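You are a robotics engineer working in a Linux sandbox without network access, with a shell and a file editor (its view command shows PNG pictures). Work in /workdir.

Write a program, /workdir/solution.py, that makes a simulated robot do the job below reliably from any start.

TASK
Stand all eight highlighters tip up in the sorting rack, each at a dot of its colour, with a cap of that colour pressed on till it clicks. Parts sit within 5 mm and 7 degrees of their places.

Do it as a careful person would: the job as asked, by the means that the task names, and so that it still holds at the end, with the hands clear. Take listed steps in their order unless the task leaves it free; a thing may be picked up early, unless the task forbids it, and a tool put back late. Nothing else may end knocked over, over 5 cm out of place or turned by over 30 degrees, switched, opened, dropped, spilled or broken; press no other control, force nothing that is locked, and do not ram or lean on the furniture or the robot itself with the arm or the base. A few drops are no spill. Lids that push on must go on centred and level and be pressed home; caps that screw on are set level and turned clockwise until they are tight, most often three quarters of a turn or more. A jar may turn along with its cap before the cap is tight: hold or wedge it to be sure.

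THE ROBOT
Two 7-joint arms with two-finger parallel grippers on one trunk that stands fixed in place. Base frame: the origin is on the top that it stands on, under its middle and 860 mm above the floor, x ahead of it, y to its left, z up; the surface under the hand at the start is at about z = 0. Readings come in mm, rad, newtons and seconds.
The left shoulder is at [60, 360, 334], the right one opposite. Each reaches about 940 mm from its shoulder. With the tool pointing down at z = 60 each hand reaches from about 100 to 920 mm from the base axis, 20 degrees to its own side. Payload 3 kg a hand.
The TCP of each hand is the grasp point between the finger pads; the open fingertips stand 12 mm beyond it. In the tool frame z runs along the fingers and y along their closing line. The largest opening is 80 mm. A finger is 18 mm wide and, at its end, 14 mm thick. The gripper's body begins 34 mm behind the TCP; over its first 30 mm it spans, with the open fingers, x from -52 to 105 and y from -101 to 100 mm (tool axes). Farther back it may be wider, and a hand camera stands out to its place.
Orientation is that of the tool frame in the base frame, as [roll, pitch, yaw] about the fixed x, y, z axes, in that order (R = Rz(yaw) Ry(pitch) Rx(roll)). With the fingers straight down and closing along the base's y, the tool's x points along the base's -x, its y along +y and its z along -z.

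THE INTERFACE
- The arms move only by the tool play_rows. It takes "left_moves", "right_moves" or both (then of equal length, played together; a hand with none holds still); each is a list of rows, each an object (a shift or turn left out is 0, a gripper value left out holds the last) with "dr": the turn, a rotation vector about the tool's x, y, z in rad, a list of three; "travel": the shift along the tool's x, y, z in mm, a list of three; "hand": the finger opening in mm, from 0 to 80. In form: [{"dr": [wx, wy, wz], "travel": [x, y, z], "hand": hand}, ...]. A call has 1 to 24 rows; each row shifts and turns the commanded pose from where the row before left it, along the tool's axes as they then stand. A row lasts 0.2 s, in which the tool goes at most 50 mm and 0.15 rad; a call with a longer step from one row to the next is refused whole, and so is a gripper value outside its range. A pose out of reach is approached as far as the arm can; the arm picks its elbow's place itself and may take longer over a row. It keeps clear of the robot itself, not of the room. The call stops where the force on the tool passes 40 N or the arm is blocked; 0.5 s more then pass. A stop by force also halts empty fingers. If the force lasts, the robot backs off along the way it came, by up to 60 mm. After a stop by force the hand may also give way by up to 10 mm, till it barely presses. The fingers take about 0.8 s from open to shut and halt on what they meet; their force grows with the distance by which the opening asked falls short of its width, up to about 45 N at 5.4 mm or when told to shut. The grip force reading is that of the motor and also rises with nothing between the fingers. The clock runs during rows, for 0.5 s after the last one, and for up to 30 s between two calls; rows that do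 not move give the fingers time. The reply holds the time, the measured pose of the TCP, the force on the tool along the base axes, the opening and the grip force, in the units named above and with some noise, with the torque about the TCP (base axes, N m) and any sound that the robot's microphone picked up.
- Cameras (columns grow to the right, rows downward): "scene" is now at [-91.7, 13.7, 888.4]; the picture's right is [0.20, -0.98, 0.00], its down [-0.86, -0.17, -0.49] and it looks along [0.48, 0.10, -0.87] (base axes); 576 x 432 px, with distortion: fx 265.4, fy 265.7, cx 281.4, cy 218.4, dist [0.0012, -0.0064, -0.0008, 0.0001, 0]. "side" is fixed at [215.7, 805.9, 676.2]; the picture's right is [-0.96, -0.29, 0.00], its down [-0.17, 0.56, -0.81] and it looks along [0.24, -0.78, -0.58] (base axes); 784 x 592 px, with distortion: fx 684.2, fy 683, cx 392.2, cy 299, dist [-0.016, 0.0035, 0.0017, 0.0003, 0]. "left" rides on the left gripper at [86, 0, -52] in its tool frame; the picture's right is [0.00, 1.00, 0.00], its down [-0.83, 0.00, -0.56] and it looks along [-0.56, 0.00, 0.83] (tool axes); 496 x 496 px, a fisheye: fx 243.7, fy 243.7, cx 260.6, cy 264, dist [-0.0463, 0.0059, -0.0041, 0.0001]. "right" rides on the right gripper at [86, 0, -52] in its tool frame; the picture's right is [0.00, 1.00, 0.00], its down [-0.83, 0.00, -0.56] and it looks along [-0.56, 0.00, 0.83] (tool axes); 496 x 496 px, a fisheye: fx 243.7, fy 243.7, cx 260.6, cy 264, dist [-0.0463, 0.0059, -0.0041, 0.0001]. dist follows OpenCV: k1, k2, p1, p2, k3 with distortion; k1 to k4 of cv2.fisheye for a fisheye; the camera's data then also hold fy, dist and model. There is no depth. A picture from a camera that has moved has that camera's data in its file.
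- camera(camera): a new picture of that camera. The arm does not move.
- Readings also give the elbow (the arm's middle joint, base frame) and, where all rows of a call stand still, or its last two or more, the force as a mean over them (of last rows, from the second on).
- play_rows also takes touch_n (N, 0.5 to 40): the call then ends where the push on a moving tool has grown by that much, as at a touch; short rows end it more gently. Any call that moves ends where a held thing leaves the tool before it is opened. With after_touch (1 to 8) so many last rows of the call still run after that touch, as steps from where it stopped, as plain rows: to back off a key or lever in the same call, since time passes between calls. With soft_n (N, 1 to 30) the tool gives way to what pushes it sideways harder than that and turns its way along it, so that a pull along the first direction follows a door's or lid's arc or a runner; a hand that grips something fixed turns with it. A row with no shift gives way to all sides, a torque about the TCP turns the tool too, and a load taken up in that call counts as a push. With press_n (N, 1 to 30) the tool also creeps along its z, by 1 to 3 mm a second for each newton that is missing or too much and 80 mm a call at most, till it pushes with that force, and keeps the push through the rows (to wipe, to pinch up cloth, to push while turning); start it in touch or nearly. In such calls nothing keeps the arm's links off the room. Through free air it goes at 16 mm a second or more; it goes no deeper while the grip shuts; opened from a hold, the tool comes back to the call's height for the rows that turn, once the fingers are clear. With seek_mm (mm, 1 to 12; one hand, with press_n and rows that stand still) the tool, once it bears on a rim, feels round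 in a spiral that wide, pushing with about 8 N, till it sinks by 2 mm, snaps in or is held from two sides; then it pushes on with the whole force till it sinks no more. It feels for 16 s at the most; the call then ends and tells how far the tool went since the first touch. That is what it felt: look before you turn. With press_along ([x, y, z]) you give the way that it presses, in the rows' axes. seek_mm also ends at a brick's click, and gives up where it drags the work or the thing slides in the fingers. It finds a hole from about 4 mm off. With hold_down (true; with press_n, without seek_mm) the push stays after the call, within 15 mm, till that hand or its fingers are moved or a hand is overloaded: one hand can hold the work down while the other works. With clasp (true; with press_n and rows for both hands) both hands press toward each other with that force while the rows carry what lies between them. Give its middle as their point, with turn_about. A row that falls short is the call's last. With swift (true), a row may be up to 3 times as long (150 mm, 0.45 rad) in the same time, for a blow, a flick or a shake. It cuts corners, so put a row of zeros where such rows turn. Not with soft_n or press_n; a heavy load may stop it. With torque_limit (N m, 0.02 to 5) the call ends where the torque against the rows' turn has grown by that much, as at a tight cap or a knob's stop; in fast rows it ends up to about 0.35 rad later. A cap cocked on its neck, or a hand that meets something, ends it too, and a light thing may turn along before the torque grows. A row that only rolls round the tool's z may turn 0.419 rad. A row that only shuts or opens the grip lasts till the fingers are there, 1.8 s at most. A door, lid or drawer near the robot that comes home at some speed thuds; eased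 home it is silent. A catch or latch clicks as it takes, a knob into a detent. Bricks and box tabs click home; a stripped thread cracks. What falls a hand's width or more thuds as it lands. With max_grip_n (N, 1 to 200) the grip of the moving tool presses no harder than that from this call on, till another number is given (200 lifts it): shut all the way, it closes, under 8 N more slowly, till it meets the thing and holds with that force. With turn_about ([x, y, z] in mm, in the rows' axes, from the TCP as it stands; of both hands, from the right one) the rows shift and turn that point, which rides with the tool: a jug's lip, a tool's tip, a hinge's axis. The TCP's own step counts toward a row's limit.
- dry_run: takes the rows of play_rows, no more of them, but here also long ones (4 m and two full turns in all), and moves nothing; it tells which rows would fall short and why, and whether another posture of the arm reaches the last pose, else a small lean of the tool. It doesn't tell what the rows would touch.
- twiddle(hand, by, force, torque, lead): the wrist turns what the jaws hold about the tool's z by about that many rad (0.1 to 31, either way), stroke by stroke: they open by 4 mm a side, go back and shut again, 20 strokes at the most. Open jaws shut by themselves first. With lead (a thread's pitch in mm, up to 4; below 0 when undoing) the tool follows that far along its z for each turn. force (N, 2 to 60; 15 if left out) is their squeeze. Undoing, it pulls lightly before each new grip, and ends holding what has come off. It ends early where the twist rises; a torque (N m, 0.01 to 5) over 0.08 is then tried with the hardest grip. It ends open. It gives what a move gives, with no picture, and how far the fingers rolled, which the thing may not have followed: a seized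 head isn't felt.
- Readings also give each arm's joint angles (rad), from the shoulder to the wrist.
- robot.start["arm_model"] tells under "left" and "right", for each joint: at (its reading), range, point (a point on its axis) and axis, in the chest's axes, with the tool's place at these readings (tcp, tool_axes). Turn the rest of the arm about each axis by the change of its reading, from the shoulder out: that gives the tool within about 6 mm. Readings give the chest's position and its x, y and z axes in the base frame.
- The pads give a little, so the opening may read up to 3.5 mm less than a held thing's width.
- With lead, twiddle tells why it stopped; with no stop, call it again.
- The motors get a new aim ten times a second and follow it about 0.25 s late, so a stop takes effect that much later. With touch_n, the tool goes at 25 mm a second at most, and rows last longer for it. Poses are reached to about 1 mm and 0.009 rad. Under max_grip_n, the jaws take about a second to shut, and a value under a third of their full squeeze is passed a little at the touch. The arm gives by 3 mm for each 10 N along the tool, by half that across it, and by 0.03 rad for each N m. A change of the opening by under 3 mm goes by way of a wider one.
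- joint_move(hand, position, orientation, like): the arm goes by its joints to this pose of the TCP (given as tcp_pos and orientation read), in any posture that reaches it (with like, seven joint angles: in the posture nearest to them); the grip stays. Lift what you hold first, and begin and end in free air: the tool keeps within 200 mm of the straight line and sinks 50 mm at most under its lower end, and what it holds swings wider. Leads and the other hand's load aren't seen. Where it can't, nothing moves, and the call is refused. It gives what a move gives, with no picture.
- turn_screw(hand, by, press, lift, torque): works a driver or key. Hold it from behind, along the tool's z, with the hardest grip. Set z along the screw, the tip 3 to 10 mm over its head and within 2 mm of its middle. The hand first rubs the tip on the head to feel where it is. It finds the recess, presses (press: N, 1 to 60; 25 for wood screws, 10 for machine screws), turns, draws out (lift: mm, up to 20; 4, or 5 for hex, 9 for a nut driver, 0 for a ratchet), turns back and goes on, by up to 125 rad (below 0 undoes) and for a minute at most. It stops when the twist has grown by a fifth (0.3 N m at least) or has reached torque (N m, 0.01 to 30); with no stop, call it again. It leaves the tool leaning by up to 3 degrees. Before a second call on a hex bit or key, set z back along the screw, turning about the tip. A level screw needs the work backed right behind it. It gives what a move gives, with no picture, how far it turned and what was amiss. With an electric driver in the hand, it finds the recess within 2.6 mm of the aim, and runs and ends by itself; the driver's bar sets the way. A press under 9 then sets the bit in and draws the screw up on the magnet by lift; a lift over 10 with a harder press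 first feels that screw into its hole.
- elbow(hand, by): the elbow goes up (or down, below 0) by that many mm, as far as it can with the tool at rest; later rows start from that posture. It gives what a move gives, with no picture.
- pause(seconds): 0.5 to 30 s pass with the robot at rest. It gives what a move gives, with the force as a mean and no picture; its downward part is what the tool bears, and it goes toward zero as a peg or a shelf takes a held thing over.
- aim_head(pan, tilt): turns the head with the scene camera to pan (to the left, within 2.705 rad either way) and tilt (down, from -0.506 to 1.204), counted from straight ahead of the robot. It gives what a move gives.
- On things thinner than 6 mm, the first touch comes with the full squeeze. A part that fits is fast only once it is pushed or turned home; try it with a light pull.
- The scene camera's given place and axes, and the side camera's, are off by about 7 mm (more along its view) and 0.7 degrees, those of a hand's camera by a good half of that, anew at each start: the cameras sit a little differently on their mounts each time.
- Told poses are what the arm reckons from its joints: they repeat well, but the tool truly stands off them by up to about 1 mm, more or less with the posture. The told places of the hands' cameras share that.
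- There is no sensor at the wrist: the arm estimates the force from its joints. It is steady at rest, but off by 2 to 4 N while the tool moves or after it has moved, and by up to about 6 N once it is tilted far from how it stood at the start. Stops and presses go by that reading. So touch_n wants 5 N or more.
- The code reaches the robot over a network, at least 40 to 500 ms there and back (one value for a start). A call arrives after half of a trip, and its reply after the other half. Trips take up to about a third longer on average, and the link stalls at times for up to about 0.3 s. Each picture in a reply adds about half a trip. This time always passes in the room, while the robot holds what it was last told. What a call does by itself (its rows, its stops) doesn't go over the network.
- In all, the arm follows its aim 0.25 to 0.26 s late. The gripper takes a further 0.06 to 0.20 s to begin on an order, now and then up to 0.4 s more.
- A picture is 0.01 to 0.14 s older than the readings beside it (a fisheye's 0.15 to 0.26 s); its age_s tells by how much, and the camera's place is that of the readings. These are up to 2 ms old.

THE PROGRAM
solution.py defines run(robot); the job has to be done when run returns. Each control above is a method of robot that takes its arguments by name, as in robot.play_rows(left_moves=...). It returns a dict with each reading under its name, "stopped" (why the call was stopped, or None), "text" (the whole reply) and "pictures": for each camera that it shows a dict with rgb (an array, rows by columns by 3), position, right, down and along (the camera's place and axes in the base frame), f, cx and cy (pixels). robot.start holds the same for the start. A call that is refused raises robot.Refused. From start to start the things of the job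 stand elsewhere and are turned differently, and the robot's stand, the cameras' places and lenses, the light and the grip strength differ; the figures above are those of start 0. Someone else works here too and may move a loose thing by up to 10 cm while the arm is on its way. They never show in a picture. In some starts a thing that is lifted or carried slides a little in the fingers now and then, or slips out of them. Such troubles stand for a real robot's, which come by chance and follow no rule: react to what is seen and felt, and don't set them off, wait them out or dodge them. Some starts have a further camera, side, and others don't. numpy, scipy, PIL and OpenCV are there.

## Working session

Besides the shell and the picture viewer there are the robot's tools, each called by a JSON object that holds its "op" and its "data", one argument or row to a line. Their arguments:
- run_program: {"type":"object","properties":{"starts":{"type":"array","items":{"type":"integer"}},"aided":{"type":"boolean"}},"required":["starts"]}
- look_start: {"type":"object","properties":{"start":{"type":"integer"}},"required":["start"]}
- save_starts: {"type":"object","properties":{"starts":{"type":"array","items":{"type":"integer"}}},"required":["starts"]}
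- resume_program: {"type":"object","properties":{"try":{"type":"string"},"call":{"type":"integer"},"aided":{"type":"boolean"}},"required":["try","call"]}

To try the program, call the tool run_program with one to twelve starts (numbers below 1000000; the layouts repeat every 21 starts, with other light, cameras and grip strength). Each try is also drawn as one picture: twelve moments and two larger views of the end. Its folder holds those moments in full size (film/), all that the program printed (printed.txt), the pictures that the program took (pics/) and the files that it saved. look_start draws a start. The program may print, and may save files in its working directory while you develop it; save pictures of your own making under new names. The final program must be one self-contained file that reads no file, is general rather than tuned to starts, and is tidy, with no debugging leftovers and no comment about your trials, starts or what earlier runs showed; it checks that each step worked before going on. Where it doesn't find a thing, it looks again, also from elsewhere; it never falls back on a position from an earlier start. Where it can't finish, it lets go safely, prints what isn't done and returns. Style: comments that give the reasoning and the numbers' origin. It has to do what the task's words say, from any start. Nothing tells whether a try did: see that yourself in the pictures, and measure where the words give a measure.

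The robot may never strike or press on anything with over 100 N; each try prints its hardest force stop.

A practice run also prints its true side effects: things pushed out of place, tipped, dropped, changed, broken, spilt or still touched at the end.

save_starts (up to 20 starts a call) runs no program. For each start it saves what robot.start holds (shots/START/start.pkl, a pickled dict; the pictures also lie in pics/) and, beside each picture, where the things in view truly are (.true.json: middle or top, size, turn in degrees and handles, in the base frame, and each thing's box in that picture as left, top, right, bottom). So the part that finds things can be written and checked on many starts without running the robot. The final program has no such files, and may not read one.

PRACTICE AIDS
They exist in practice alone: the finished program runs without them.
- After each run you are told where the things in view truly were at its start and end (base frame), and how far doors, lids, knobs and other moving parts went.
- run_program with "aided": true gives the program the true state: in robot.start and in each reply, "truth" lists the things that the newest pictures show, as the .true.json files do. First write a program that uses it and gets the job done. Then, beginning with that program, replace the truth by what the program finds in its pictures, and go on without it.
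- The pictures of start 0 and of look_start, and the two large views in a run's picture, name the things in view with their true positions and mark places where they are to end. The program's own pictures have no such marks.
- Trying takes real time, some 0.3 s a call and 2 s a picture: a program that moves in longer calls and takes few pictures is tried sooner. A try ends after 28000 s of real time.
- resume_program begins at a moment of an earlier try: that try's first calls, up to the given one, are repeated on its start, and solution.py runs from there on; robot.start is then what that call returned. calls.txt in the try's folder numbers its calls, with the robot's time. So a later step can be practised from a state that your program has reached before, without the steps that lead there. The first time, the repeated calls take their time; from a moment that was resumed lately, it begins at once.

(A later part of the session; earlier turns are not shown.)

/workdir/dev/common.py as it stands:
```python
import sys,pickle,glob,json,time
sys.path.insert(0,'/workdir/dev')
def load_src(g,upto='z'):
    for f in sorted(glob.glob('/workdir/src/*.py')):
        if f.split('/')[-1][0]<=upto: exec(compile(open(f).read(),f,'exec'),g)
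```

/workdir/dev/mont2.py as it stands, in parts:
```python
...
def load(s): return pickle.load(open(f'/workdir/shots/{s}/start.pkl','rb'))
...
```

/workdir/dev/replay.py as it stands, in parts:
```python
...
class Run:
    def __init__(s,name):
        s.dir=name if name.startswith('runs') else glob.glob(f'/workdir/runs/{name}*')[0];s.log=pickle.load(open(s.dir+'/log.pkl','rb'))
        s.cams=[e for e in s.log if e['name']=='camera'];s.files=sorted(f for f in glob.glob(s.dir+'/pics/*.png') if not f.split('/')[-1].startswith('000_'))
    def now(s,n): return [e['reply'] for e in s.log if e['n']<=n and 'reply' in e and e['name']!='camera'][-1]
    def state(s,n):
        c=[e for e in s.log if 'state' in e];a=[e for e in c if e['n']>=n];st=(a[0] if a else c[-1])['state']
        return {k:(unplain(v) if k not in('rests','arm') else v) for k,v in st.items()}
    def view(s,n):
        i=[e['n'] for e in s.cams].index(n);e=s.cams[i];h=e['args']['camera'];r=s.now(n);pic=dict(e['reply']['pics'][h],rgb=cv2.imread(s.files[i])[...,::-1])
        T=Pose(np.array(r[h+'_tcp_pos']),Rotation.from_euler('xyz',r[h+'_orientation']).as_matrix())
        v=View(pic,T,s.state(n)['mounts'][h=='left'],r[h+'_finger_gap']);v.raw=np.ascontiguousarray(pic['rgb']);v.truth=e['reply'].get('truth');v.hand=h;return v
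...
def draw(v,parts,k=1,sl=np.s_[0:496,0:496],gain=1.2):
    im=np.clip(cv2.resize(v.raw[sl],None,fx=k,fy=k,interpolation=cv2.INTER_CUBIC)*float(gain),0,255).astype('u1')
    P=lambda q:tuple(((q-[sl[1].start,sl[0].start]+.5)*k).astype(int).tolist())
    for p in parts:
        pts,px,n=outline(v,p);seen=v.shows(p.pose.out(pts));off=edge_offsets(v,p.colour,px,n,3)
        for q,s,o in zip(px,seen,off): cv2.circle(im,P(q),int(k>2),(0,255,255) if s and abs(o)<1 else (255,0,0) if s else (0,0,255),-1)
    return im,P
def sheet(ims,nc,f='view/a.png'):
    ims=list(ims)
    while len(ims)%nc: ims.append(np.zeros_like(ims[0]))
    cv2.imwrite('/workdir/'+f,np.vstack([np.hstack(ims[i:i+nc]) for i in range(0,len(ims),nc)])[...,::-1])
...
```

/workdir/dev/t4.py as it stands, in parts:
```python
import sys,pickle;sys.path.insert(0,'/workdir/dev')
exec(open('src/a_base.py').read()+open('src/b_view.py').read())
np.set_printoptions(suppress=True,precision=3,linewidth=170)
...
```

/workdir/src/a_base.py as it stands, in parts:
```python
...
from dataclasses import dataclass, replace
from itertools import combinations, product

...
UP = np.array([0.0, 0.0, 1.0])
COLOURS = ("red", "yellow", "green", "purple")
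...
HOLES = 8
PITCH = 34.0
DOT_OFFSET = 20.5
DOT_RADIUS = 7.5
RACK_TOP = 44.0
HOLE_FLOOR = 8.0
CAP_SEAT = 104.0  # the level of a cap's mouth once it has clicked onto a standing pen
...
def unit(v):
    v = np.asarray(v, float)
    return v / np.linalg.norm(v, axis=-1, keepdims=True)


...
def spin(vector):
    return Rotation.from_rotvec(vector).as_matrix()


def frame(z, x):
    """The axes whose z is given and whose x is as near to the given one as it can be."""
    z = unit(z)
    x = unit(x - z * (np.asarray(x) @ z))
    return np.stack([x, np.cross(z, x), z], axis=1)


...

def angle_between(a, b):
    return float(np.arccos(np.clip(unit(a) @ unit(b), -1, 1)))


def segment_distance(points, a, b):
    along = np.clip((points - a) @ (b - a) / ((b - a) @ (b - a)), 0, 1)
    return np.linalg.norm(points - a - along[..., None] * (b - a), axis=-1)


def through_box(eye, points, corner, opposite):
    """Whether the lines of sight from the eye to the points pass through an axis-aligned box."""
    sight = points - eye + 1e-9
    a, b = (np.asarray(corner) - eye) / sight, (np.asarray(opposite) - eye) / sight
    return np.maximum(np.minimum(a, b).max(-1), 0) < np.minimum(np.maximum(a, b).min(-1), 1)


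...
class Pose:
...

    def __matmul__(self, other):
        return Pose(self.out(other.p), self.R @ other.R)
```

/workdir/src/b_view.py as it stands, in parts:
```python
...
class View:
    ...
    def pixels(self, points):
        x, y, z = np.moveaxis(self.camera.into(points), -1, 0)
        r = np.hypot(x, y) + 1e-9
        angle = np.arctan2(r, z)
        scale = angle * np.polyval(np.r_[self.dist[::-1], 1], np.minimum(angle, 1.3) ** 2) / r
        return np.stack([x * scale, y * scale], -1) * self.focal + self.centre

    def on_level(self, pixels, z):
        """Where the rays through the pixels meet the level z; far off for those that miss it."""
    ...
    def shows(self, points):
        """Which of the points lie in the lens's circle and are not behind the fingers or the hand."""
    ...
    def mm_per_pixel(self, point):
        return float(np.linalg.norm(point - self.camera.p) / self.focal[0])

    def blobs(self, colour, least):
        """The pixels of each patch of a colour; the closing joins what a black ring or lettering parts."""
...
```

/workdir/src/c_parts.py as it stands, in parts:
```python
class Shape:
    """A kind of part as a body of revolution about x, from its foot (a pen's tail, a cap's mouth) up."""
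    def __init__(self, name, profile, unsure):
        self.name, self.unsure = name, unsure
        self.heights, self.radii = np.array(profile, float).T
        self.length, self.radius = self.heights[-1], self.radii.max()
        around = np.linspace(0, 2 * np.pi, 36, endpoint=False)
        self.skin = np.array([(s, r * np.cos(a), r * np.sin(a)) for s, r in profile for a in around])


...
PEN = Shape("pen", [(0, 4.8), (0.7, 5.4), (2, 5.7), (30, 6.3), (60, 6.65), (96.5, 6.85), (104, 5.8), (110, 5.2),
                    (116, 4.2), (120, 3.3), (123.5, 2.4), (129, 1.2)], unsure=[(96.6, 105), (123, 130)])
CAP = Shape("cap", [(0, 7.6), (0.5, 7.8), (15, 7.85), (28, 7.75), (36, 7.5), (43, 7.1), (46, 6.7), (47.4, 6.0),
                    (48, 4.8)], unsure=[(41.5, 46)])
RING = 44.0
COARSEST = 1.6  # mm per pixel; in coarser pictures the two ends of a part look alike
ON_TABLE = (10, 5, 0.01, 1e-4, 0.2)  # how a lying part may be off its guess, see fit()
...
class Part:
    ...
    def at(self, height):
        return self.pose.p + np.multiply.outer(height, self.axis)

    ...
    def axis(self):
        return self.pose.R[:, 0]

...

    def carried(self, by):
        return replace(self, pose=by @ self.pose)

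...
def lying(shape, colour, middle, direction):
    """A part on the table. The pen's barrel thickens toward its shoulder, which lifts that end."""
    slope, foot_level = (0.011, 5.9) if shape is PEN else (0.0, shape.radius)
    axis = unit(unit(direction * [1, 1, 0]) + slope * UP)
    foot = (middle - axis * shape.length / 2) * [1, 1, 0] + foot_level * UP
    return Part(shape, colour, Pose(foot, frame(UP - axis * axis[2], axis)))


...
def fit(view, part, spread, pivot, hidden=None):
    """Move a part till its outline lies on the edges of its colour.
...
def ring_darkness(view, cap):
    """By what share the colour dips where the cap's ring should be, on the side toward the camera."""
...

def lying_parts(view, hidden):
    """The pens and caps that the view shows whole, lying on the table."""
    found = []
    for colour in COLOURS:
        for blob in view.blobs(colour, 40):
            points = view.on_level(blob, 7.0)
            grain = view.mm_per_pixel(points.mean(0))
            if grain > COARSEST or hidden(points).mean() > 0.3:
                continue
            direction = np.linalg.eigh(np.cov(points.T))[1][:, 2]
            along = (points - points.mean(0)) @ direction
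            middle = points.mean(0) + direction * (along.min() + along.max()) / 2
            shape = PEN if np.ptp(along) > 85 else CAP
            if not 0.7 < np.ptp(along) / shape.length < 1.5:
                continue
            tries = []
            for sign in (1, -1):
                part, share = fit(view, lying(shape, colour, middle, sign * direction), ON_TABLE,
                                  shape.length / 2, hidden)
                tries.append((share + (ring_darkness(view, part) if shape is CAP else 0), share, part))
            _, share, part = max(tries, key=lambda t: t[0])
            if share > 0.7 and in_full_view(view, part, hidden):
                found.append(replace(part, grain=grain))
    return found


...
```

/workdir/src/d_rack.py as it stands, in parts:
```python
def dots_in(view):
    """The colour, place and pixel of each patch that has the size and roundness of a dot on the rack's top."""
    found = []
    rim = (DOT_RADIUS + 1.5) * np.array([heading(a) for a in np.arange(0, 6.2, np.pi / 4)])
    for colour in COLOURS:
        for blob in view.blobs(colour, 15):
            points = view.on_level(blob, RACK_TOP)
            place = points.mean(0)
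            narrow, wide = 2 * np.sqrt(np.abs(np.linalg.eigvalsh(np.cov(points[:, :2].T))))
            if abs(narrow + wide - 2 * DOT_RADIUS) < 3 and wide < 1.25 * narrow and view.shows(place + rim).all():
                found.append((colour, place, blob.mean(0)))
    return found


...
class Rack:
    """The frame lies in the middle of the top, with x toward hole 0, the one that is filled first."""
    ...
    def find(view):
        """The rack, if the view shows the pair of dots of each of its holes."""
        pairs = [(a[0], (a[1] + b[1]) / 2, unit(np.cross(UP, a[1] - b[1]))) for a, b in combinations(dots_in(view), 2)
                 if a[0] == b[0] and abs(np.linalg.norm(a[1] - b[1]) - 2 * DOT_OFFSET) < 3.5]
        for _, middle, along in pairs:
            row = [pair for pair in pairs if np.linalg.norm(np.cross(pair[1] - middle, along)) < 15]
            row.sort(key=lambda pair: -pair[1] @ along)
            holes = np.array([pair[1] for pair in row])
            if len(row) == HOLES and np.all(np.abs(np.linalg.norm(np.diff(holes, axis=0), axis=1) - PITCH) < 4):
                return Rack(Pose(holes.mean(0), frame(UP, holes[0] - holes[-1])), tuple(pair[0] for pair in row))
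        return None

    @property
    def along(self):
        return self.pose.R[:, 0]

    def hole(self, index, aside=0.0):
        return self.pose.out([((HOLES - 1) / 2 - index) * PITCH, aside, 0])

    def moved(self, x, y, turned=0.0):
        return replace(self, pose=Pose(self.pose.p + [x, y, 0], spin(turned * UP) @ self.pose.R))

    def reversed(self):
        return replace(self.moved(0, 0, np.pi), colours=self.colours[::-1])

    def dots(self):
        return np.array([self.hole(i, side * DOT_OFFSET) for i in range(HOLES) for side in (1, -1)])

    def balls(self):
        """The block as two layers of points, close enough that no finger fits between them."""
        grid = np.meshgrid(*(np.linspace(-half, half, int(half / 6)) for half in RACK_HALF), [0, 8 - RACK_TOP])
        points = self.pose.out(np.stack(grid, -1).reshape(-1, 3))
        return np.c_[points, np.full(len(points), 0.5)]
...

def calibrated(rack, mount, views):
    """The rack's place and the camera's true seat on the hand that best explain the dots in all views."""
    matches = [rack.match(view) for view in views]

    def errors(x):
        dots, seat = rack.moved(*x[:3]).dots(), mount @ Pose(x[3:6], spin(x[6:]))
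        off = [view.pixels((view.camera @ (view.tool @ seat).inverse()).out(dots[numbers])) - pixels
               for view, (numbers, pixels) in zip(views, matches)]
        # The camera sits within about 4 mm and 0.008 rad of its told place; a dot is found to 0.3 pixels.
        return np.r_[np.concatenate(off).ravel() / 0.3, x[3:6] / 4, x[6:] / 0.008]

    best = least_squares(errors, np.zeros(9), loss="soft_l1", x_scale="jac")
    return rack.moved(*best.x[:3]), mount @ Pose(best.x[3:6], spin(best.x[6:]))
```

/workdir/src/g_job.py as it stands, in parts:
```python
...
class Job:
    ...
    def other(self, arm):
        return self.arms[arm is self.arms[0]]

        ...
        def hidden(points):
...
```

```bash
cd /workdir && cat > dev/t17.py <<'EOF'
from common import *
load_src(globals())
np.set_printoptions(suppress=True,precision=1,linewidth=170)
log=pickle.load(open('runs/012_start6/log.pkl','rb'));prev=log[0]['reply']
def T(r,h): return Pose(np.array(r[h+'_tcp_pos']),Rotation.from_euler('xyz',r[h+'_orientation']).as_matrix())
for e in log[1:]:
    if e['name'].startswith('@') or 'reply' not in e or e['name']=='camera': continue
    r=e['reply']
    if e['name']=='play_rows' and (50<e['n']<92 or 230<e['n']<252 or 345<e['n']<362 or 1718<e['n']):
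        k=e['args'];h='left' if 'left_moves' in k else 'right';P=T(prev,h)
        for row in k[h+'_moves']: P=P@Pose(np.array(row.get('travel',[0,0,0.])),spin(row.get('dr',[0,0,0.])))
        Q=T(r,h);print(e['n'],h,len(k[h+'_moves']),[a for a in k if 'moves' not in a],'go',P.p-T(prev,h).p,'off',Q.p-P.p,'mrad',1000*Rotation.from_matrix(Q.R@P.R.T).as_rotvec(),'STOP' if r['stopped'] else '')
    prev=r
EOF
python dev/t17.py
```

```text
51 right 2 [] go [0. 0. 0.] off [0. 0. 0.] mrad [0. 0. 0.] 
55 right 4 [] go [  2.    0.3 -75.1] off [ 0.1 -0.   0.2] mrad [ 0.2 -5.   1. ] 
56 right 10 ['touch_n'] go [ -0.1   0.  -25.2] off [-0.6  0.2  0.1] mrad [-1.3  4.1  0.6] 
57 right 2 [] go [0. 0. 0.] off [0. 0. 0.] mrad [-0.1 -2.   0. ] 
58 right 6 [] go [  0.   0. 130.] off [-0.2 -0.2 -0.1] mrad [-1.8  2.1 -0.3] 
65 right 7 [] go [  90.6 -124.   -16.1] off [ 0.3 -0.5  0.9] mrad [-0.6  0.4 -2.7] 
66 right 17 ['touch_n'] go [ -0.3   0.5 -42.9] off [-0.5  0.3  0.2] mrad [-0.6  0.1  6.2] 
67 right 2 [] go [0. 0. 0.] off [0. 0. 0.] mrad [0. 0. 0.] 
68 right 8 [] go [-90.1 124.1  57.8] off [-0.3  0.8 -0.3] mrad [-5.2 -0.5  1.2] 
71 right 2 [] go [0. 0. 0.] off [ 0.   0.1 -0.1] mrad [ 0.   0.3 -2. ] 
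76 right 3 [] go [ -0.4  -0.1 -75. ] off [ 0.6 -0.1 -0.4] mrad [-1.1 -1.5 -0.1] 
77 right 9 ['touch_n'] go [ -0.6   0.1 -24.6] off [-0.2  0.9  0.8] mrad [-1.1 -1.5 -0.1] 
78 right 2 [] go [0. 0. 0.] off [0. 0. 0.] mrad [0. 0. 0.] 
79 right 6 [] go [  0.   0. 130.] off [ 0.1 -1.6 -0.1] mrad [0. 0. 0.] 
86 right 7 [] go [  91.2 -123.5  -14.7] off [ 0.1 -0.6  0.2] mrad [-1.8 -1.2  0.1] 
87 right 21 ['touch_n'] go [ -0.2   0.4 -42.2] off [0.7 0.3 1.5] mrad [ 3.6  3.5 -1.5] STOP
88 right 2 [] go [0. 0. 0.] off [0.5 0.3 0.2] mrad [ 1.6 -5.4  1.6] 
89 right 8 [] go [-92.1 123.3  55.1] off [-0.6  0.1  0.2] mrad [-1.1  0.5  3.5] 
232 left 2 [] go [0. 0. 0.] off [-0.1  1.2  0.1] mrad [0. 0. 0.] 
236 left 4 [] go [  0.    0.  -75.4] off [ 0.2  1.  -0.4] mrad [ 1.1  1.5 -0.3] 
237 left 9 ['touch_n'] go [ -0.2  -1.  -24.6] off [ 0.5 -0.5  0.2] mrad [ 3.1  1.3 -0.3] 
238 left 2 [] go [0. 0. 0.] off [0.  0.  0.1] mrad [0. 0. 0.] 
239 left 6 [] go [  0.   0. 130.] off [-0.4  1.   0.2] mrad [ 0.2  2.  -0.3] 
245 left 7 [] go [ -90.1 -127.5  -14. ] off [-0.  -0.4  0.9] mrad [-0.7  6.1 -0.5] 
246 left 21 ['touch_n'] go [ -0.2   0.8 -42.9] off [ 0.6 -0.7  1.6] mrad [-0.6 -2.7 -3. ] 
247 left 4 ['press_n', 'press_along'] go [0. 0. 0.] off [ 0.8 -1.1 -1.3] mrad [-7.  -0.3 -2. ] 
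248 left 2 [] go [0. 0. 0.] off [-0.4  0.5  0.3] mrad [0.  1.3 1.1] 
249 left 8 [] go [ 88.9 128.4  55.7] off [-1.4  0.8 -5.8] mrad [ 2.3 -2.2  1.5] 
250 left 1 [] go [0.  0.  9.3] off [-0.5 -0.1  0.2] mrad [0. 0. 0.] 
347 left 4 [] go [ -0.1  -0.8 -75.1] off [ 0.6 -0.  -0.4] mrad [ 0.  -0.6  3. ] 
348 left 9 ['touch_n'] go [ -0.6   0.  -24.6] off [-0.7  0.4  0.2] mrad [ 0.  -0.6  3. ] 
349 left 2 [] go [0. 0. 0.] off [0.1 0.1 0.1] mrad [0. 0. 0.] 
350 left 6 [] go [  0.   0. 130.] off [-0.7 -0.3 -0.5] mrad [-0.   2.1 -2.6] 
356 left 7 [] go [ -90.  -127.4  -15.1] off [ 0.1  0.9 -0.2] mrad [-0.3 -2.8 -0.8] 
357 left 17 ['touch_n'] go [ -0.1  -0.9 -41.8] off [ 0.4 -0.  32.8] mrad [-1.2  5.6 -0.8] STOP
358 left 4 ['press_n', 'press_along', 'seek_mm'] go [0. 0. 0.] off [ -3.4   0.6 -35.9] mrad [ -2.4 -15.5 -18.1] 
359 left 2 [] go [0. 0. 0.] off [0.2 0.  0. ] mrad [-0.  -0.6 -0.1] 
360 left 8 [] go [ 92.8 127.1  60.1] off [-2.1 -1.7 -3.2] mrad [  8.8  13.6 -12.7] 
361 left 4 [] go [ 0.   0.  39.3] off [-0.3 -0.1  0.1] mrad [-2.  -0.6  1.9] 
1721 left 2 [] go [0. 0. 0.] off [-0.1  0.2 -0.1] mrad [0. 0. 0.] 
1725 left 3 [] go [ -1.2  -1.6 -74.6] off [-1.1  0.   0.4] mrad [-3.   1.6 -3.3] 
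1726 left 10 ['touch_n'] go [  1.1  -0.  -25.4] off [ 0.9  0.4 -0.1] mrad [ 4.  -3.5  3.5] 
1727 left 2 [] go [0. 0. 0.] off [0. 0. 0.] mrad [0. 0. 0.] 
1728 left 6 [] go [  0.   0. 130.] off [-0.3  0.2  0. ] mrad [-0.   2.  -0.3] 
1735 left 7 [] go [ -90.2 -128.4  -15.7] off [-0.1  0.3 -0.1] mrad [-4.3  5.2 -1. ] 
1736 left 17 ['touch_n'] go [  0.1  -0.3 -41.9] off [ 0.5 -0.5  0.9] mrad [ 7.  -1.5  8.4] 
1737 left 2 [] go [0. 0. 0.] off [0. 0. 0.] mrad [-0.   0.3 -2. ] 
1738 left 8 [] go [ 89.5 128.9  56.8] off [ 0.2  0.8 -0.6] mrad [-3.6 -3.2 -2.7] 
1741 left 2 [] go [0. 0. 0.] off [0. 0. 0.] mrad [0. 0. 0.] 
1745 left 3 [] go [  0.2   0.2 -74.8] off [1.1 0.2 0.2] mrad [-2.   1.5 -3.6] 
1746 left 10 ['touch_n'] go [ -1.1  -0.2 -25.2] off [-0.7 -0.1  0.3] mrad [ 2.  -5.3  1.5] 
1747 left 2 [] go [0. 0. 0.] off [0.  0.1 0. ] mrad [0. 0. 0.] 
1748 left 6 [] go [  0.   0. 130.] off [-0.5 -0.5 -0.2] mrad [0. 0. 2.] 
1754 left 7 [] go [ -88.9 -126.8  -17.2] off [-1.5  0.2 -0. ] mrad [ 4.2 -1.7 -5.1] 
1755 left 21 ['touch_n'] go [  1.1  -0.1 -42. ] off [ 1.  -0.8  2.9] mrad [-5.6 11.6  0.1] STOP
1756 left 2 [] go [0. 0. 0.] off [-0.4  1.1 -0.1] mrad [ 1.9 -8.5  0.6] 
1757 left 8 [] go [ 87.9 126.2  57. ] off [-0.6 -0.9  0.5] mrad [ 1.5 -2.6  2.4] 
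```

```bash
cd /workdir && cat > dev/t18.py <<'EOF'
from replay import *
R=Run('012_start6');ims=[]
def state_of(v,rack,h):
    x=rack.hole(h);T=[t for t in v.truth if np.linalg.norm(np.array(t['centre'][:2])-x[:2])<8 and t['centre'][2]>60]
    return len(T)
def fits(v,rack,hole):
    out=[]
    for shape in (PEN,CAP):
        foot = rack.hole(hole) * [1, 1, 0] + (HOLE_FLOOR if shape is PEN else CAP_SEAT) * UP
        guess = Part(shape, rack.colours[hole], Pose(foot, frame(-rack.along, UP)))
        spread = (1, .5, .5, 0.015, 0.015) if shape is PEN else (1.5, 1, 1, 0.015, 0.015)
        part, share = fit(v, guess, spread, 0, lambda points: points[..., 2] < (RACK_TOP + 4))
        top=fit(v,part,(.01,)*3+(1e-4,)*2,0,lambda p:p[...,2]<118)[1]
        out.append(f'{shape.name} {share:.2f} top {top:.2f} off {np.round(part.at(shape.length)-guess.at(shape.length),1)}')
    return ' | '.join(out)
rows=[]
for e in R.log:
    if e['name'] in('@sight_standing','@sight_rack') and e['n'] in [c['n'] for c in R.cams]:
        n=e['n'];v=R.view(n);st=R.state(n+.5);h=e['args'][0]
        if any(r[1]==n for r in rows): continue
        rows.append((state_of(v,st['rack'],h),n,h,st['rack'].colours[h],fits(v,st['rack'],h)))
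for r in sorted(rows): print(*r)
EOF
python dev/t18.py
```

```text
0 64 0 purple pen 0.00 top 0.00 off [0. 0. 0.] | cap 0.00 top 0.00 off [0. 0. 0.]
0 105 1 yellow pen 0.00 top 0.00 off [0. 0. 0.] | cap 0.00 top 0.00 off [0. 0. 0.]
0 163 2 red pen 0.00 top 0.00 off [0. 0. 0.] | cap 0.00 top 0.00 off [0. 0. 0.]
0 224 3 green pen 0.00 top 0.00 off [0. 0. 0.] | cap 0.00 top 0.00 off [0. 0. 0.]
0 355 4 yellow pen 0.00 top 0.00 off [0. 0. 0.] | cap 0.00 top 0.00 off [0. 0. 0.]
0 1627 5 green pen 0.00 top 0.00 off [0. 0. 0.] | cap 0.00 top 0.00 off [0. 0. 0.]
0 1673 6 purple pen 0.00 top 0.00 off [0. 0. 0.] | cap 0.00 top 0.00 off [0. 0. 0.]
0 1734 7 red pen 0.00 top 0.00 off [0. 0. 0.] | cap 0.00 top 0.00 off [0. 0. 0.]
1 70 0 purple pen 0.97 top 0.00 off [ 0.3  0.  -0.5] | cap 0.06 top 0.00 off [-1.9 -1.4 -0.2]
1 85 0 purple pen 0.00 top 0.00 off [0. 0. 0.] | cap 0.00 top 0.00 off [0. 0. 0.]
1 111 1 yellow pen 0.00 top 0.00 off [0. 0. 0.] | cap 0.00 top 0.00 off [0. 0. 0.]
1 143 1 yellow pen 0.00 top 0.00 off [0. 0. 0.] | cap 0.00 top 0.00 off [0. 0. 0.]
1 169 2 red pen 0.26 top 0.00 off [ 1.6  1.8 -0.1] | cap 0.00 top 0.00 off [0. 0. 0.]
1 230 3 green pen 0.00 top 0.00 off [0. 0. 0.] | cap 0.00 top 0.00 off [0. 0. 0.]
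1 244 3 green pen 0.00 top 0.00 off [0. 0. 0.] | cap 0.00 top 0.00 off [0. 0. 0.]
1 1633 5 green pen 0.00 top 0.00 off [0. 0. 0.] | cap 0.00 top 0.00 off [0. 0. 0.]
1 1646 5 green pen 0.00 top 0.00 off [0. 0. 0.] | cap 0.00 top 0.00 off [0. 0. 0.]
1 1652 5 green pen 0.00 top 0.00 off [0. 0. 0.] | cap 0.00 top 0.00 off [0. 0. 0.]
1 1679 6 purple pen 0.00 top 0.00 off [0. 0. 0.] | cap 0.00 top 0.00 off [0. 0. 0.]
1 1740 7 red pen 0.00 top 0.00 off [0. 0. 0.] | cap 0.27 top 0.31 off [-2.6  0.6  1.8]
1 1753 7 red pen 0.00 top 0.00 off [0. 0. 0.] | cap 0.00 top 0.00 off [0. 0. 0.]
2 91 0 purple pen 0.00 top 0.00 off [0. 0. 0.] | cap 0.00 top 0.00 off [0. 0. 0.]
2 149 1 yellow pen 0.17 top 0.00 off [ 6.4  7.5 -1.3] | cap 0.07 top 0.00 off [ 3.8  2.7 -0.3]
2 266 3 green pen 0.00 top 0.00 off [0. 0. 0.] | cap 0.00 top 0.00 off [0. 0. 0.]
2 272 3 green pen 0.00 top 0.00 off [0. 0. 0.] | cap 0.00 top 0.00 off [0. 0. 0.]
2 297 3 green pen 0.00 top 0.00 off [0. 0. 0.] | cap 0.00 top 0.00 off [0. 0. 0.]
2 304 3 green pen 0.20 top 0.00 off [-5.3 -6.8 -0.1] | cap 0.00 top 0.00 off [0. 0. 0.]
2 329 3 green pen 0.00 top 0.00 off [0. 0. 0.] | cap 0.00 top 0.00 off [0. 0. 0.]
2 1659 5 green pen 0.00 top 0.00 off [0. 0. 0.] | cap 0.00 top 0.00 off [0. 0. 0.]
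2 1759 7 red pen 0.00 top 0.00 off [0. 0. 0.] | cap 0.00 top 0.00 off [0. 0. 0.]
```

```bash
cd /workdir && ls runs/012_start6/pics | wc -l; ls runs/012_start6/pics | grep png | head -50 | tr '\n' ' '; ls runs/012_start6/pics | grep png | tail -5; python -c "
import pickle;l=pickle.load(open('runs/012_start6/log.pkl','rb'));print(sum(e['name']=='camera' for e in l))"; head -20 runs/012_start6/calls.txt | cut -c1-150; cat runs/012_start6/pics/$(ls runs/012_start6/pics | grep json | sed -n 9p) | head -c 600
```

```text
858
000_left.png 000_right.png 000_scene.png 000_side.png 005_right.png 009_right.png 012_right.png 016_right.png 021_left.png 024_left.png 028_left.png 032_left.png 035_left.png 039_left.png 042_left.png 046_left.png 050_left.png 056_right.png 061_right.png 066_right.png 074_right.png 079_right.png 086_right.png 093_right.png 1003_right.png 1006_right.png 1009_right.png 100_right.png 1012_right.png 1016_left.png 1020_left.png 1024_left.png 1029_left.png 1033_left.png 1036_left.png 1041_right.png 1044_right.png 1047_right.png 1051_right.png 1055_right.png 1059_right.png 105_right.png 1062_right.png 1066_right.png 1070_right.png 1073_right.png 1077_right.png 1081_right.png 1085_right.png 1088_right.png 986_right.png
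989_right.png
992_right.png
995_right.png
999_right.png
425
1 1.8 s joint_move
2 5.7 s joint_move
3 6.7 s pause
4 6.7 s camera
5 13.0 s joint_move
6 14.1 s pause
7 14.1 s camera
8 16.4 s joint_move
9 17.4 s pause
10 17.5 s camera
11 20.4 s joint_move
12 21.4 s pause
13 21.4 s camera
14 24.2 s joint_move
15 26.7 s joint_move
16 27.8 s pause
17 27.8 s camera
18 30.6 s joint_move
19 31.6 s pause
20 31.6 s camera
{"position": [419.9, -99.0, 254.9], "right": [0.0037, -1.0, 0.0002], "down": [-0.9989, -0.0037, -0.0461], "along": [0.0461, 0.0001, -0.9989], "f": 243.7, "cx": 260.6, "cy": 264.0, "fy": 243.7, "dist": [-0.0463, 0.0059, -0.0041, 0.0001], "model": "fisheye", "age_s": 0.16}
```

```bash
cd /workdir && sed -i "s|s.files=sorted(f for f in glob.glob(s.dir+'/pics/\*.png') if not f.split('/')\[-1\].startswith('000_'))|s.files=sorted((f for f in glob.glob(s.dir+'/pics/*.png') if not f.split('/')[-1].startswith('000_')),key=lambda f:int(f.split('/')[-1].split('_')[0]))|" dev/replay.py && python dev/t18.py
```

```text
0 64 0 purple pen 0.00 top 0.00 off [0. 0. 0.] | cap 0.00 top 0.00 off [0. 0. 0.]
0 105 1 yellow pen 0.00 top 0.00 off [0. 0. 0.] | cap 0.00 top 0.00 off [0. 0. 0.]
0 163 2 red pen 0.00 top 0.00 off [0. 0. 0.] | cap 0.00 top 0.00 off [0. 0. 0.]
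0 224 3 green pen 0.00 top 0.00 off [0. 0. 0.] | cap 0.00 top 0.00 off [0. 0. 0.]
0 355 4 yellow pen 0.33 top 0.00 off [ 4.4 -3.1  0.3] | cap 0.31 top 0.39 off [ 1.2 -0.1 -1.2]
0 1627 5 green pen 0.25 top 0.00 off [-3.6 -2.6  0.3] | cap 0.25 top 0.23 off [-2.6 -1.3 -0.1]
0 1673 6 purple pen 0.00 top 0.00 off [0. 0. 0.] | cap 0.00 top 0.00 off [0. 0. 0.]
0 1734 7 red pen 0.25 top 0.00 off [ 4.3 -2.9  0.3] | cap 0.29 top 0.29 off [ 3.3 -1.5  0. ]
1 70 0 purple pen 0.97 top 0.00 off [ 0.3  0.  -0.5] | cap 0.06 top 0.00 off [-1.9 -1.4 -0.2]
1 85 0 purple pen 0.96 top 0.00 off [ 0.1  0.2 -0.5] | cap 0.07 top 0.00 off [-0.5 -0.1 -1.6]
1 111 1 yellow pen 1.00 top 0.00 off [ 0.3 -0.8 -0.3] | cap 0.04 top 0.00 off [-0.5 -0.3 -1.4]
1 143 1 yellow pen 0.99 top 0.00 off [-0.1 -1.  -0.2] | cap 0.04 top 0.00 off [ 1.2  0.7 -1. ]
1 169 2 red pen 0.96 top 0.00 off [ 0.5 -0.3 -0.4] | cap 0.09 top 0.00 off [-2.9 -0.6 -3.3]
1 230 3 green pen 1.00 top 0.00 off [-0.   0.1 -0.8] | cap 0.07 top 0.00 off [-2.3 -1.3 -1. ]
1 244 3 green pen 0.97 top 0.00 off [ 0.6 -0.6 -0.4] | cap 0.13 top 0.08 off [-1.8  1.9 -2.3]
1 1633 5 green pen 0.89 top 0.00 off [ 0.4 -0.8 -0.5] | cap 0.41 top 0.40 off [-3.7 -1.4 -4.4]
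1 1646 5 green pen 0.90 top 0.00 off [ 0.3  0.5 -0.8] | cap 0.37 top 0.29 off [-3.  -1.4 -2.1]
1 1652 5 green pen 0.86 top 0.00 off [ 0.5  0.2 -0.6] | cap 0.35 top 0.30 off [-2.9 -1.3 -2.2]
1 1679 6 purple pen 0.89 top 0.00 off [ 0.5  0.2 -0.6] | cap 0.20 top 0.12 off [-2.  -3.4 -2.4]
1 1740 7 red pen 1.00 top 0.00 off [ 1.5 -0.2 -0.2] | cap 0.31 top 0.29 off [ 3.7 -2.2 -1.2]
1 1753 7 red pen 0.99 top 0.00 off [ 0.9 -0.5 -0.3] | cap 0.36 top 0.34 off [ 3.9 -1.4 -2.5]
2 91 0 purple pen 0.67 top 0.00 off [ 2.7 -1.2  0.7] | cap 0.87 top 1.00 off [ 0.7  0.  -0.6]
2 149 1 yellow pen 0.71 top 0.00 off [ 1.5 -1.4  0.5] | cap 0.89 top 1.00 off [ 0.2 -0.3  0. ]
2 266 3 green pen 0.61 top 0.00 off [ 2.9 -1.5  1.1] | cap 0.53 top 0.63 off [ 1.2 -0.5 -0.7]
2 272 3 green pen 0.61 top 0.00 off [ 3.5 -0.9  1. ] | cap 0.54 top 0.63 off [ 1.5 -0.2 -0.6]
2 297 3 green pen 0.59 top 0.00 off [ 3.2 -1.2  1. ] | cap 0.54 top 0.64 off [ 1.5 -0.2 -0.9]
2 304 3 green pen 0.59 top 0.00 off [ 2.5 -0.9  0.7] | cap 0.84 top 0.97 off [ 0.9 -0.4 -0.8]
2 329 3 green pen 0.59 top 0.00 off [ 2.7 -0.6  0.7] | cap 0.85 top 0.99 off [ 1.  -0.2 -0.4]
2 1659 5 green pen 0.67 top 0.00 off [ 3.3 -1.6  0.8] | cap 0.76 top 0.97 off [ 1.3 -0.2 -0.4]
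2 1759 7 red pen 0.71 top 0.00 off [ 0.5 -1.   0.3] | cap 0.87 top 0.97 off [ 0.6  0.1 -0.5]
```

```bash
cd /workdir && cp -r src src_v1 && python - <<'EOF'
def sub(f, a, b):
    s=open(f).read(); assert s.count(a)==1, (f, a, s.count(a)); open(f,'w').write(s.replace(a,b))

# ---- base
sub('src/a_base.py', "from itertools import combinations, product", "from itertools import combinations, islice, product")
sub('src/a_base.py', """    def __matmul__(self, other):
        return Pose(self.out(other.p), self.R @ other.R)
""", """    def __matmul__(self, other):
        return Pose(self.out(other.p), self.R @ other.R)

    def distance(self, other):
        \"\"\"In mm; a turn counts by how far it moves the hand's corners, 100 mm out.\"\"\"
        return np.linalg.norm(self.p - other.p) + 100 * Rotation.from_matrix(self.R.T @ other.R).magnitude()
""")
sub('src/a_base.py', """def angle_between(a, b):
    return float(np.arccos(np.clip(unit(a) @ unit(b), -1, 1)))


""", "")
sub('src/a_base.py', """def through_box(""", """def half_widths(points):
    \"\"\"Of a flat patch of points, the narrow and the wide one; for a disc both are its radius.\"\"\"
    return 2 * np.sqrt(np.abs(np.linalg.eigvalsh(np.cov(points[:, :2].T))))


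def through_box(""")

# ---- parts
sub('src/c_parts.py', """        self.name, self.unsure = name, unsure
        self.heights, self.radii = np.array(profile, float).T
        self.length, self.radius = self.heights[-1], self.radii.max()
""", """        self.name, self.profile, self.unsure = name, profile, unsure
        self.length, self.radius = np.max(profile, axis=0)
""")
sub('src/c_parts.py', """RING = 44.0
""", """CAPPED = Shape("capped pen", PEN.profile[:5] + [(CAP_SEAT - HOLE_FLOOR + s, r) for s, r in CAP.profile],
               unsure=[(137.5, 142)])
RING = 44.0  # the height of the ring on a cap
""")
sub('src/c_parts.py', """    def carried(self, by):""", """    @property
    def kind(self):
        return self.shape, self.colour

    def distance(self, points):
        \"\"\"From the part's axis.\"\"\"
        return segment_distance(points, self.at(0), self.at(self.shape.length))

    def same(self, other):
        \"\"\"Whether both may be the one part: the middles of two cannot lie closer than a part is thick.\"\"\"
        return self.kind == other.kind and np.linalg.norm(self.middle - other.middle) < 13

    def carried(self, by):""")
s=open('src/c_parts.py').read()
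s=s[:s.index('def lying_parts')]+'''def patches(view, colour, hidden, known):
    """The patches of a colour as points on the table, but for what is hidden or belongs to a known part."""
    for blob in view.blobs(colour, 25):
        points = view.on_level(blob, 7.0)
        keep = ~hidden(points)
        for part in known:
            if part.colour == colour:
                keep &= part.distance(points) > part.shape.radius + 1.5 * view.mm_per_pixel(part.middle) ** 2
        if keep.sum() >= 25:
            yield points[keep]


def lying_parts(view, hidden, known=()):
    """The pens and caps that the view shows whole, lying on the table, other than the known ones."""
    found = []
    for colour in COLOURS:
        def covered(points):
            return np.any([hidden(points)] + [part.distance(points) < part.shape.radius + 2
                                              for part in known if part.colour == colour], axis=0)

        for points in patches(view, colour, hidden, known):
            grain = view.mm_per_pixel(points.mean(0))
            direction = np.linalg.eigh(np.cov(points.T))[1][:, 2]
            along = (points - points.mean(0)) @ direction
            middle = points.mean(0) + direction * (along.min() + along.max()) / 2
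            shape = PEN if np.ptp(along) > (PEN.length + CAP.length) / 2 else CAP
            if grain > COARSEST or not 0.7 < np.ptp(along) / shape.length < 1.5:
                continue
            tries = []
            for sign in (1, -1):
                guess = lying(shape, colour, middle, sign * direction)
                part, share = fit(view, guess, ON_TABLE, shape.length / 2, covered)
                tries.append((share + (ring_darkness(view, part) if shape is CAP else 0), share, part))
            _, share, part = max(tries, key=lambda t: t[0])
            if share > 0.7 and in_full_view(view, part, hidden):
                found.append(replace(part, grain=grain))
    return found


def in_full_view(view, part, hidden):
    points = part.at(np.linspace(-3, part.shape.length + 3, 12))
    return view.mm_per_pixel(part.middle) < COARSEST and view.shows(points).all() and not hidden(points).any()
'''
open('src/c_parts.py','w').write(s)

# ---- rack
sub('src/d_rack.py', """            narrow, wide = 2 * np.sqrt(np.abs(np.linalg.eigvalsh(np.cov(points[:, :2].T))))
            if abs(narrow + wide - 2 * DOT_RADIUS) < 3 and wide < 1.25 * narrow and view.shows(place + rim).all():
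                found.append((colour, place, blob.mean(0)))
    return found
""", """            narrow, wide = half_widths(points)
            sized = abs(narrow + wide - 2 * DOT_RADIUS) < 2 + view.mm_per_pixel(place)
            if sized and wide < 1.25 * narrow and view.shows(place + rim).all():
                found.append((colour, place, blob.mean(0)))
    return found


def holes_in(view):
    \"\"\"The colours and places, in their order, of the longest row of holes whose two dots the view shows.\"\"\"
    pairs = [(a[0], (a[1] + b[1]) / 2, unit(np.cross(UP, a[1] - b[1]))) for a, b in combinations(dots_in(view), 2)
             if a[0] == b[0] and abs(np.linalg.norm(a[1] - b[1]) - 2 * DOT_OFFSET) < 3.5]
    rows = [sorted((pair for pair in pairs if np.linalg.norm(np.cross(pair[1] - middle, along)) < PITCH / 2),
                   key=lambda pair: pair[1] @ along) for _, middle, along in pairs]
    row = max(rows, key=len, default=[])
    return tuple(pair[0] for pair in row), np.array([pair[1] for pair in row])
""")
s=open('src/d_rack.py').read()
a=s.index('        """The rack, if the view shows'); b=s.index('    @property\n    def along')
s=s[:a]+'''        """The rack, if the view shows the pair of dots of each of its holes."""
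        colours, holes = holes_in(view)
        if len(holes) != HOLES or np.any(np.abs(np.linalg.norm(np.diff(holes, axis=0), axis=1) - PITCH) > 4):
            return None
        return Rack(Pose(holes.mean(0), frame(UP, holes[0] - holes[-1])), colours)

'''+s[b:]
s=s.replace('''

def calibrated(''','''
    def content(self, view, hole):
        """How many parts the view shows in a hole (0, the pen, or the pen and its cap), and how they stand."""
        foot = Pose(self.hole(hole) * [1, 1, 0] + HOLE_FLOOR * UP, frame(-self.along, UP))
        # An empty hole, with other things behind it, scores up to a third; the right shape 0.7 and more.
        best = 0.5, 0, None
        for count, shape in enumerate((PEN, CAPPED), 1):
            guess = Part(shape, self.colours[hole], foot)
            part, share = fit(view, guess, (1, 1, 1, 0.02, 0.02), 0, lambda points: points[..., 2] < RACK_TOP + 4)
            if share > best[0] and np.linalg.norm(part.middle - guess.middle) < 6:
                best = share, count, part
        return best[1:]


def calibrated(''')
open('src/d_rack.py','w').write(s)
EOF
cat > dev/t18.py <<'EOF'
from replay import *
R=Run('012_start6');ims=[]
def state_of(v,rack,h):
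    x=rack.hole(h);T=[t for t in v.truth if np.linalg.norm(np.array(t['centre'][:2])-x[:2])<8 and t['centre'][2]>60]
    return len(T)
def fits(v,rack,hole):
    out=[]
    for shape in (PEN,CAPPED):
        foot = rack.hole(hole) * [1, 1, 0] + HOLE_FLOOR* UP
        guess = Part(shape, rack.colours[hole], Pose(foot, frame(-rack.along, UP)))
        part, share = fit(v, guess, (1,1,1,.02,.02), 0, lambda points: points[..., 2] < (RACK_TOP + 4))
        out.append(f'{shape.name} {share:.2f} off {np.round(part.at(shape.length)-guess.at(shape.length),1)}')
    return ' | '.join(out)
rows=[]
for e in R.log:
    if e['name'] in('@sight_standing','@sight_rack') and e['n'] in [c['n'] for c in R.cams]:
        n=e['n'];v=R.view(n);st=R.state(n+.5);h=e['args'][0]
        if any(r[1]==n for r in rows): continue
        rows.append((state_of(v,st['rack'],h),n,st['rack'].content(v,h)[0],h,st['rack'].colours[h],fits(v,st['rack'],h)))
for r in sorted(rows): print(*r)
EOF
python dev/t18.py
```

```text
0 64 0 0 purple pen 0.00 off [0. 0. 0.] | capped pen 0.00 off [0. 0. 0.]
0 105 0 1 yellow pen 0.00 off [0. 0. 0.] | capped pen 0.00 off [0. 0. 0.]
0 163 0 2 red pen 0.00 off [0. 0. 0.] | capped pen 0.00 off [0. 0. 0.]
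0 224 0 3 green pen 0.00 off [0. 0. 0.] | capped pen 0.00 off [0. 0. 0.]
0 355 0 4 yellow pen 0.33 off [ 4.2 -3.7  0.2] | capped pen 0.31 off [ 1.7 -0.3  0. ]
0 1627 0 5 green pen 0.25 off [-3.4 -3.1  0.2] | capped pen 0.20 off [-2.4 -1.4  0. ]
0 1673 0 6 purple pen 0.00 off [0. 0. 0.] | capped pen 0.00 off [0. 0. 0.]
0 1734 0 7 red pen 0.25 off [ 4.2 -3.4  0.3] | capped pen 0.26 off [ 3.1 -1.3  0. ]
1 70 1 0 purple pen 0.97 off [ 0.3 -0.1 -0.6] | capped pen 0.33 off [ 2.4 -5.   0.3]
1 85 1 0 purple pen 0.96 off [ 0.1  0.2 -0.5] | capped pen 0.34 off [ 2.6 -4.8  0.2]
1 111 1 1 yellow pen 1.00 off [ 0.6 -1.3 -0.4] | capped pen 0.31 off [ 2.  -5.2  0.3]
1 143 1 1 yellow pen 0.99 off [ 0.1 -1.2 -0.3] | capped pen 0.32 off [ 2.  -5.5  0.2]
1 169 1 2 red pen 0.96 off [ 0.6 -0.6 -0.4] | capped pen 0.33 off [ 1.9 -5.   0.3]
1 230 1 3 green pen 1.00 off [ 0.   0.1 -0.8] | capped pen 0.31 off [ 1.3 -5.3  0.2]
1 244 1 3 green pen 0.97 off [ 0.5 -0.8 -0.4] | capped pen 0.35 off [-2.7 -4.4  0.2]
1 1633 1 5 green pen 0.89 off [ 0.7 -1.2 -0.6] | capped pen 0.54 off [-2.3 -4.2 -0.1]
1 1646 1 5 green pen 0.90 off [ 0.3  0.6 -0.8] | capped pen 0.53 off [-1.6 -4.4 -0. ]
1 1652 1 5 green pen 0.86 off [ 0.5  0.  -0.6] | capped pen 0.51 off [-1.9 -3.5 -0.1]
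1 1679 1 6 purple pen 0.89 off [ 0.8  0.  -0.6] | capped pen 0.28 off [ 5.3 -0.7  0.3]
1 1740 1 7 red pen 1.00 off [ 1.6  0.2 -0.1] | capped pen 0.56 off [ 2.9 -4.4  0. ]
1 1753 1 7 red pen 0.99 off [ 0.8 -0.4 -0.2] | capped pen 0.56 off [ 2.4 -4.9  0. ]
2 91 2 0 purple pen 0.68 off [ 3.8 -2.7  0.6] | capped pen 0.82 off [ 1.2 -0.2 -0.7]
2 149 2 1 yellow pen 0.71 off [ 2.5 -2.4  0.5] | capped pen 0.91 off [ 0.8 -1.2 -0.4]
2 266 1 3 green pen 0.64 off [ 5.3 -3.   1. ] | capped pen 0.57 off [ 2.1 -0.9 -1. ]
2 272 1 3 green pen 0.60 off [ 5.7 -2.6  1. ] | capped pen 0.54 off [ 2.6 -0.8 -1. ]
2 297 1 3 green pen 0.62 off [ 5.1 -2.6  0.9] | capped pen 0.53 off [ 2.4 -0.7 -1.1]
2 304 2 3 green pen 0.60 off [ 3.8 -2.   0.7] | capped pen 0.78 off [ 1.3 -0.7 -0.9]
2 329 2 3 green pen 0.58 off [ 4.1 -1.8  0.7] | capped pen 0.80 off [ 1.9 -0.7 -0.7]
2 1659 2 5 green pen 0.68 off [ 4.8 -3.6  0.7] | capped pen 0.79 off [ 1.8 -1.2 -0.7]
2 1759 2 7 red pen 0.70 off [ 0.1 -1.4  0.4] | capped pen 0.97 off [ 0.7  0.2 -0.3]
```

```bash
cd /workdir && cat > dev/t19.py <<'EOF'
from replay import *
R=Run('012_start6');ims=[]
for n,h in ((91,0),(266,3),(297,3),(304,3),(1659,5),(1646,5)):
    v=R.view(n);rack=R.state(n+.5)['rack']
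    guess = Part(CAPPED, rack.colours[h], Pose(rack.hole(h) * [1, 1, 0] + HOLE_FLOOR* UP, frame(-rack.along, UP)))
    part, share = fit(v, guess, (1,1,1,.02,.02), 0, lambda points: points[..., 2] < (RACK_TOP + 4))
    c=v.pixels(guess.at(100)).astype(int);sl=np.s_[c[1]-65:c[1]+65,c[0]-65:c[0]+65]
    ims.append(draw(v,[part],3.2,sl)[0])
sheet(ims,3)
EOF
python dev/t19.py
```

```text
(no output)
```

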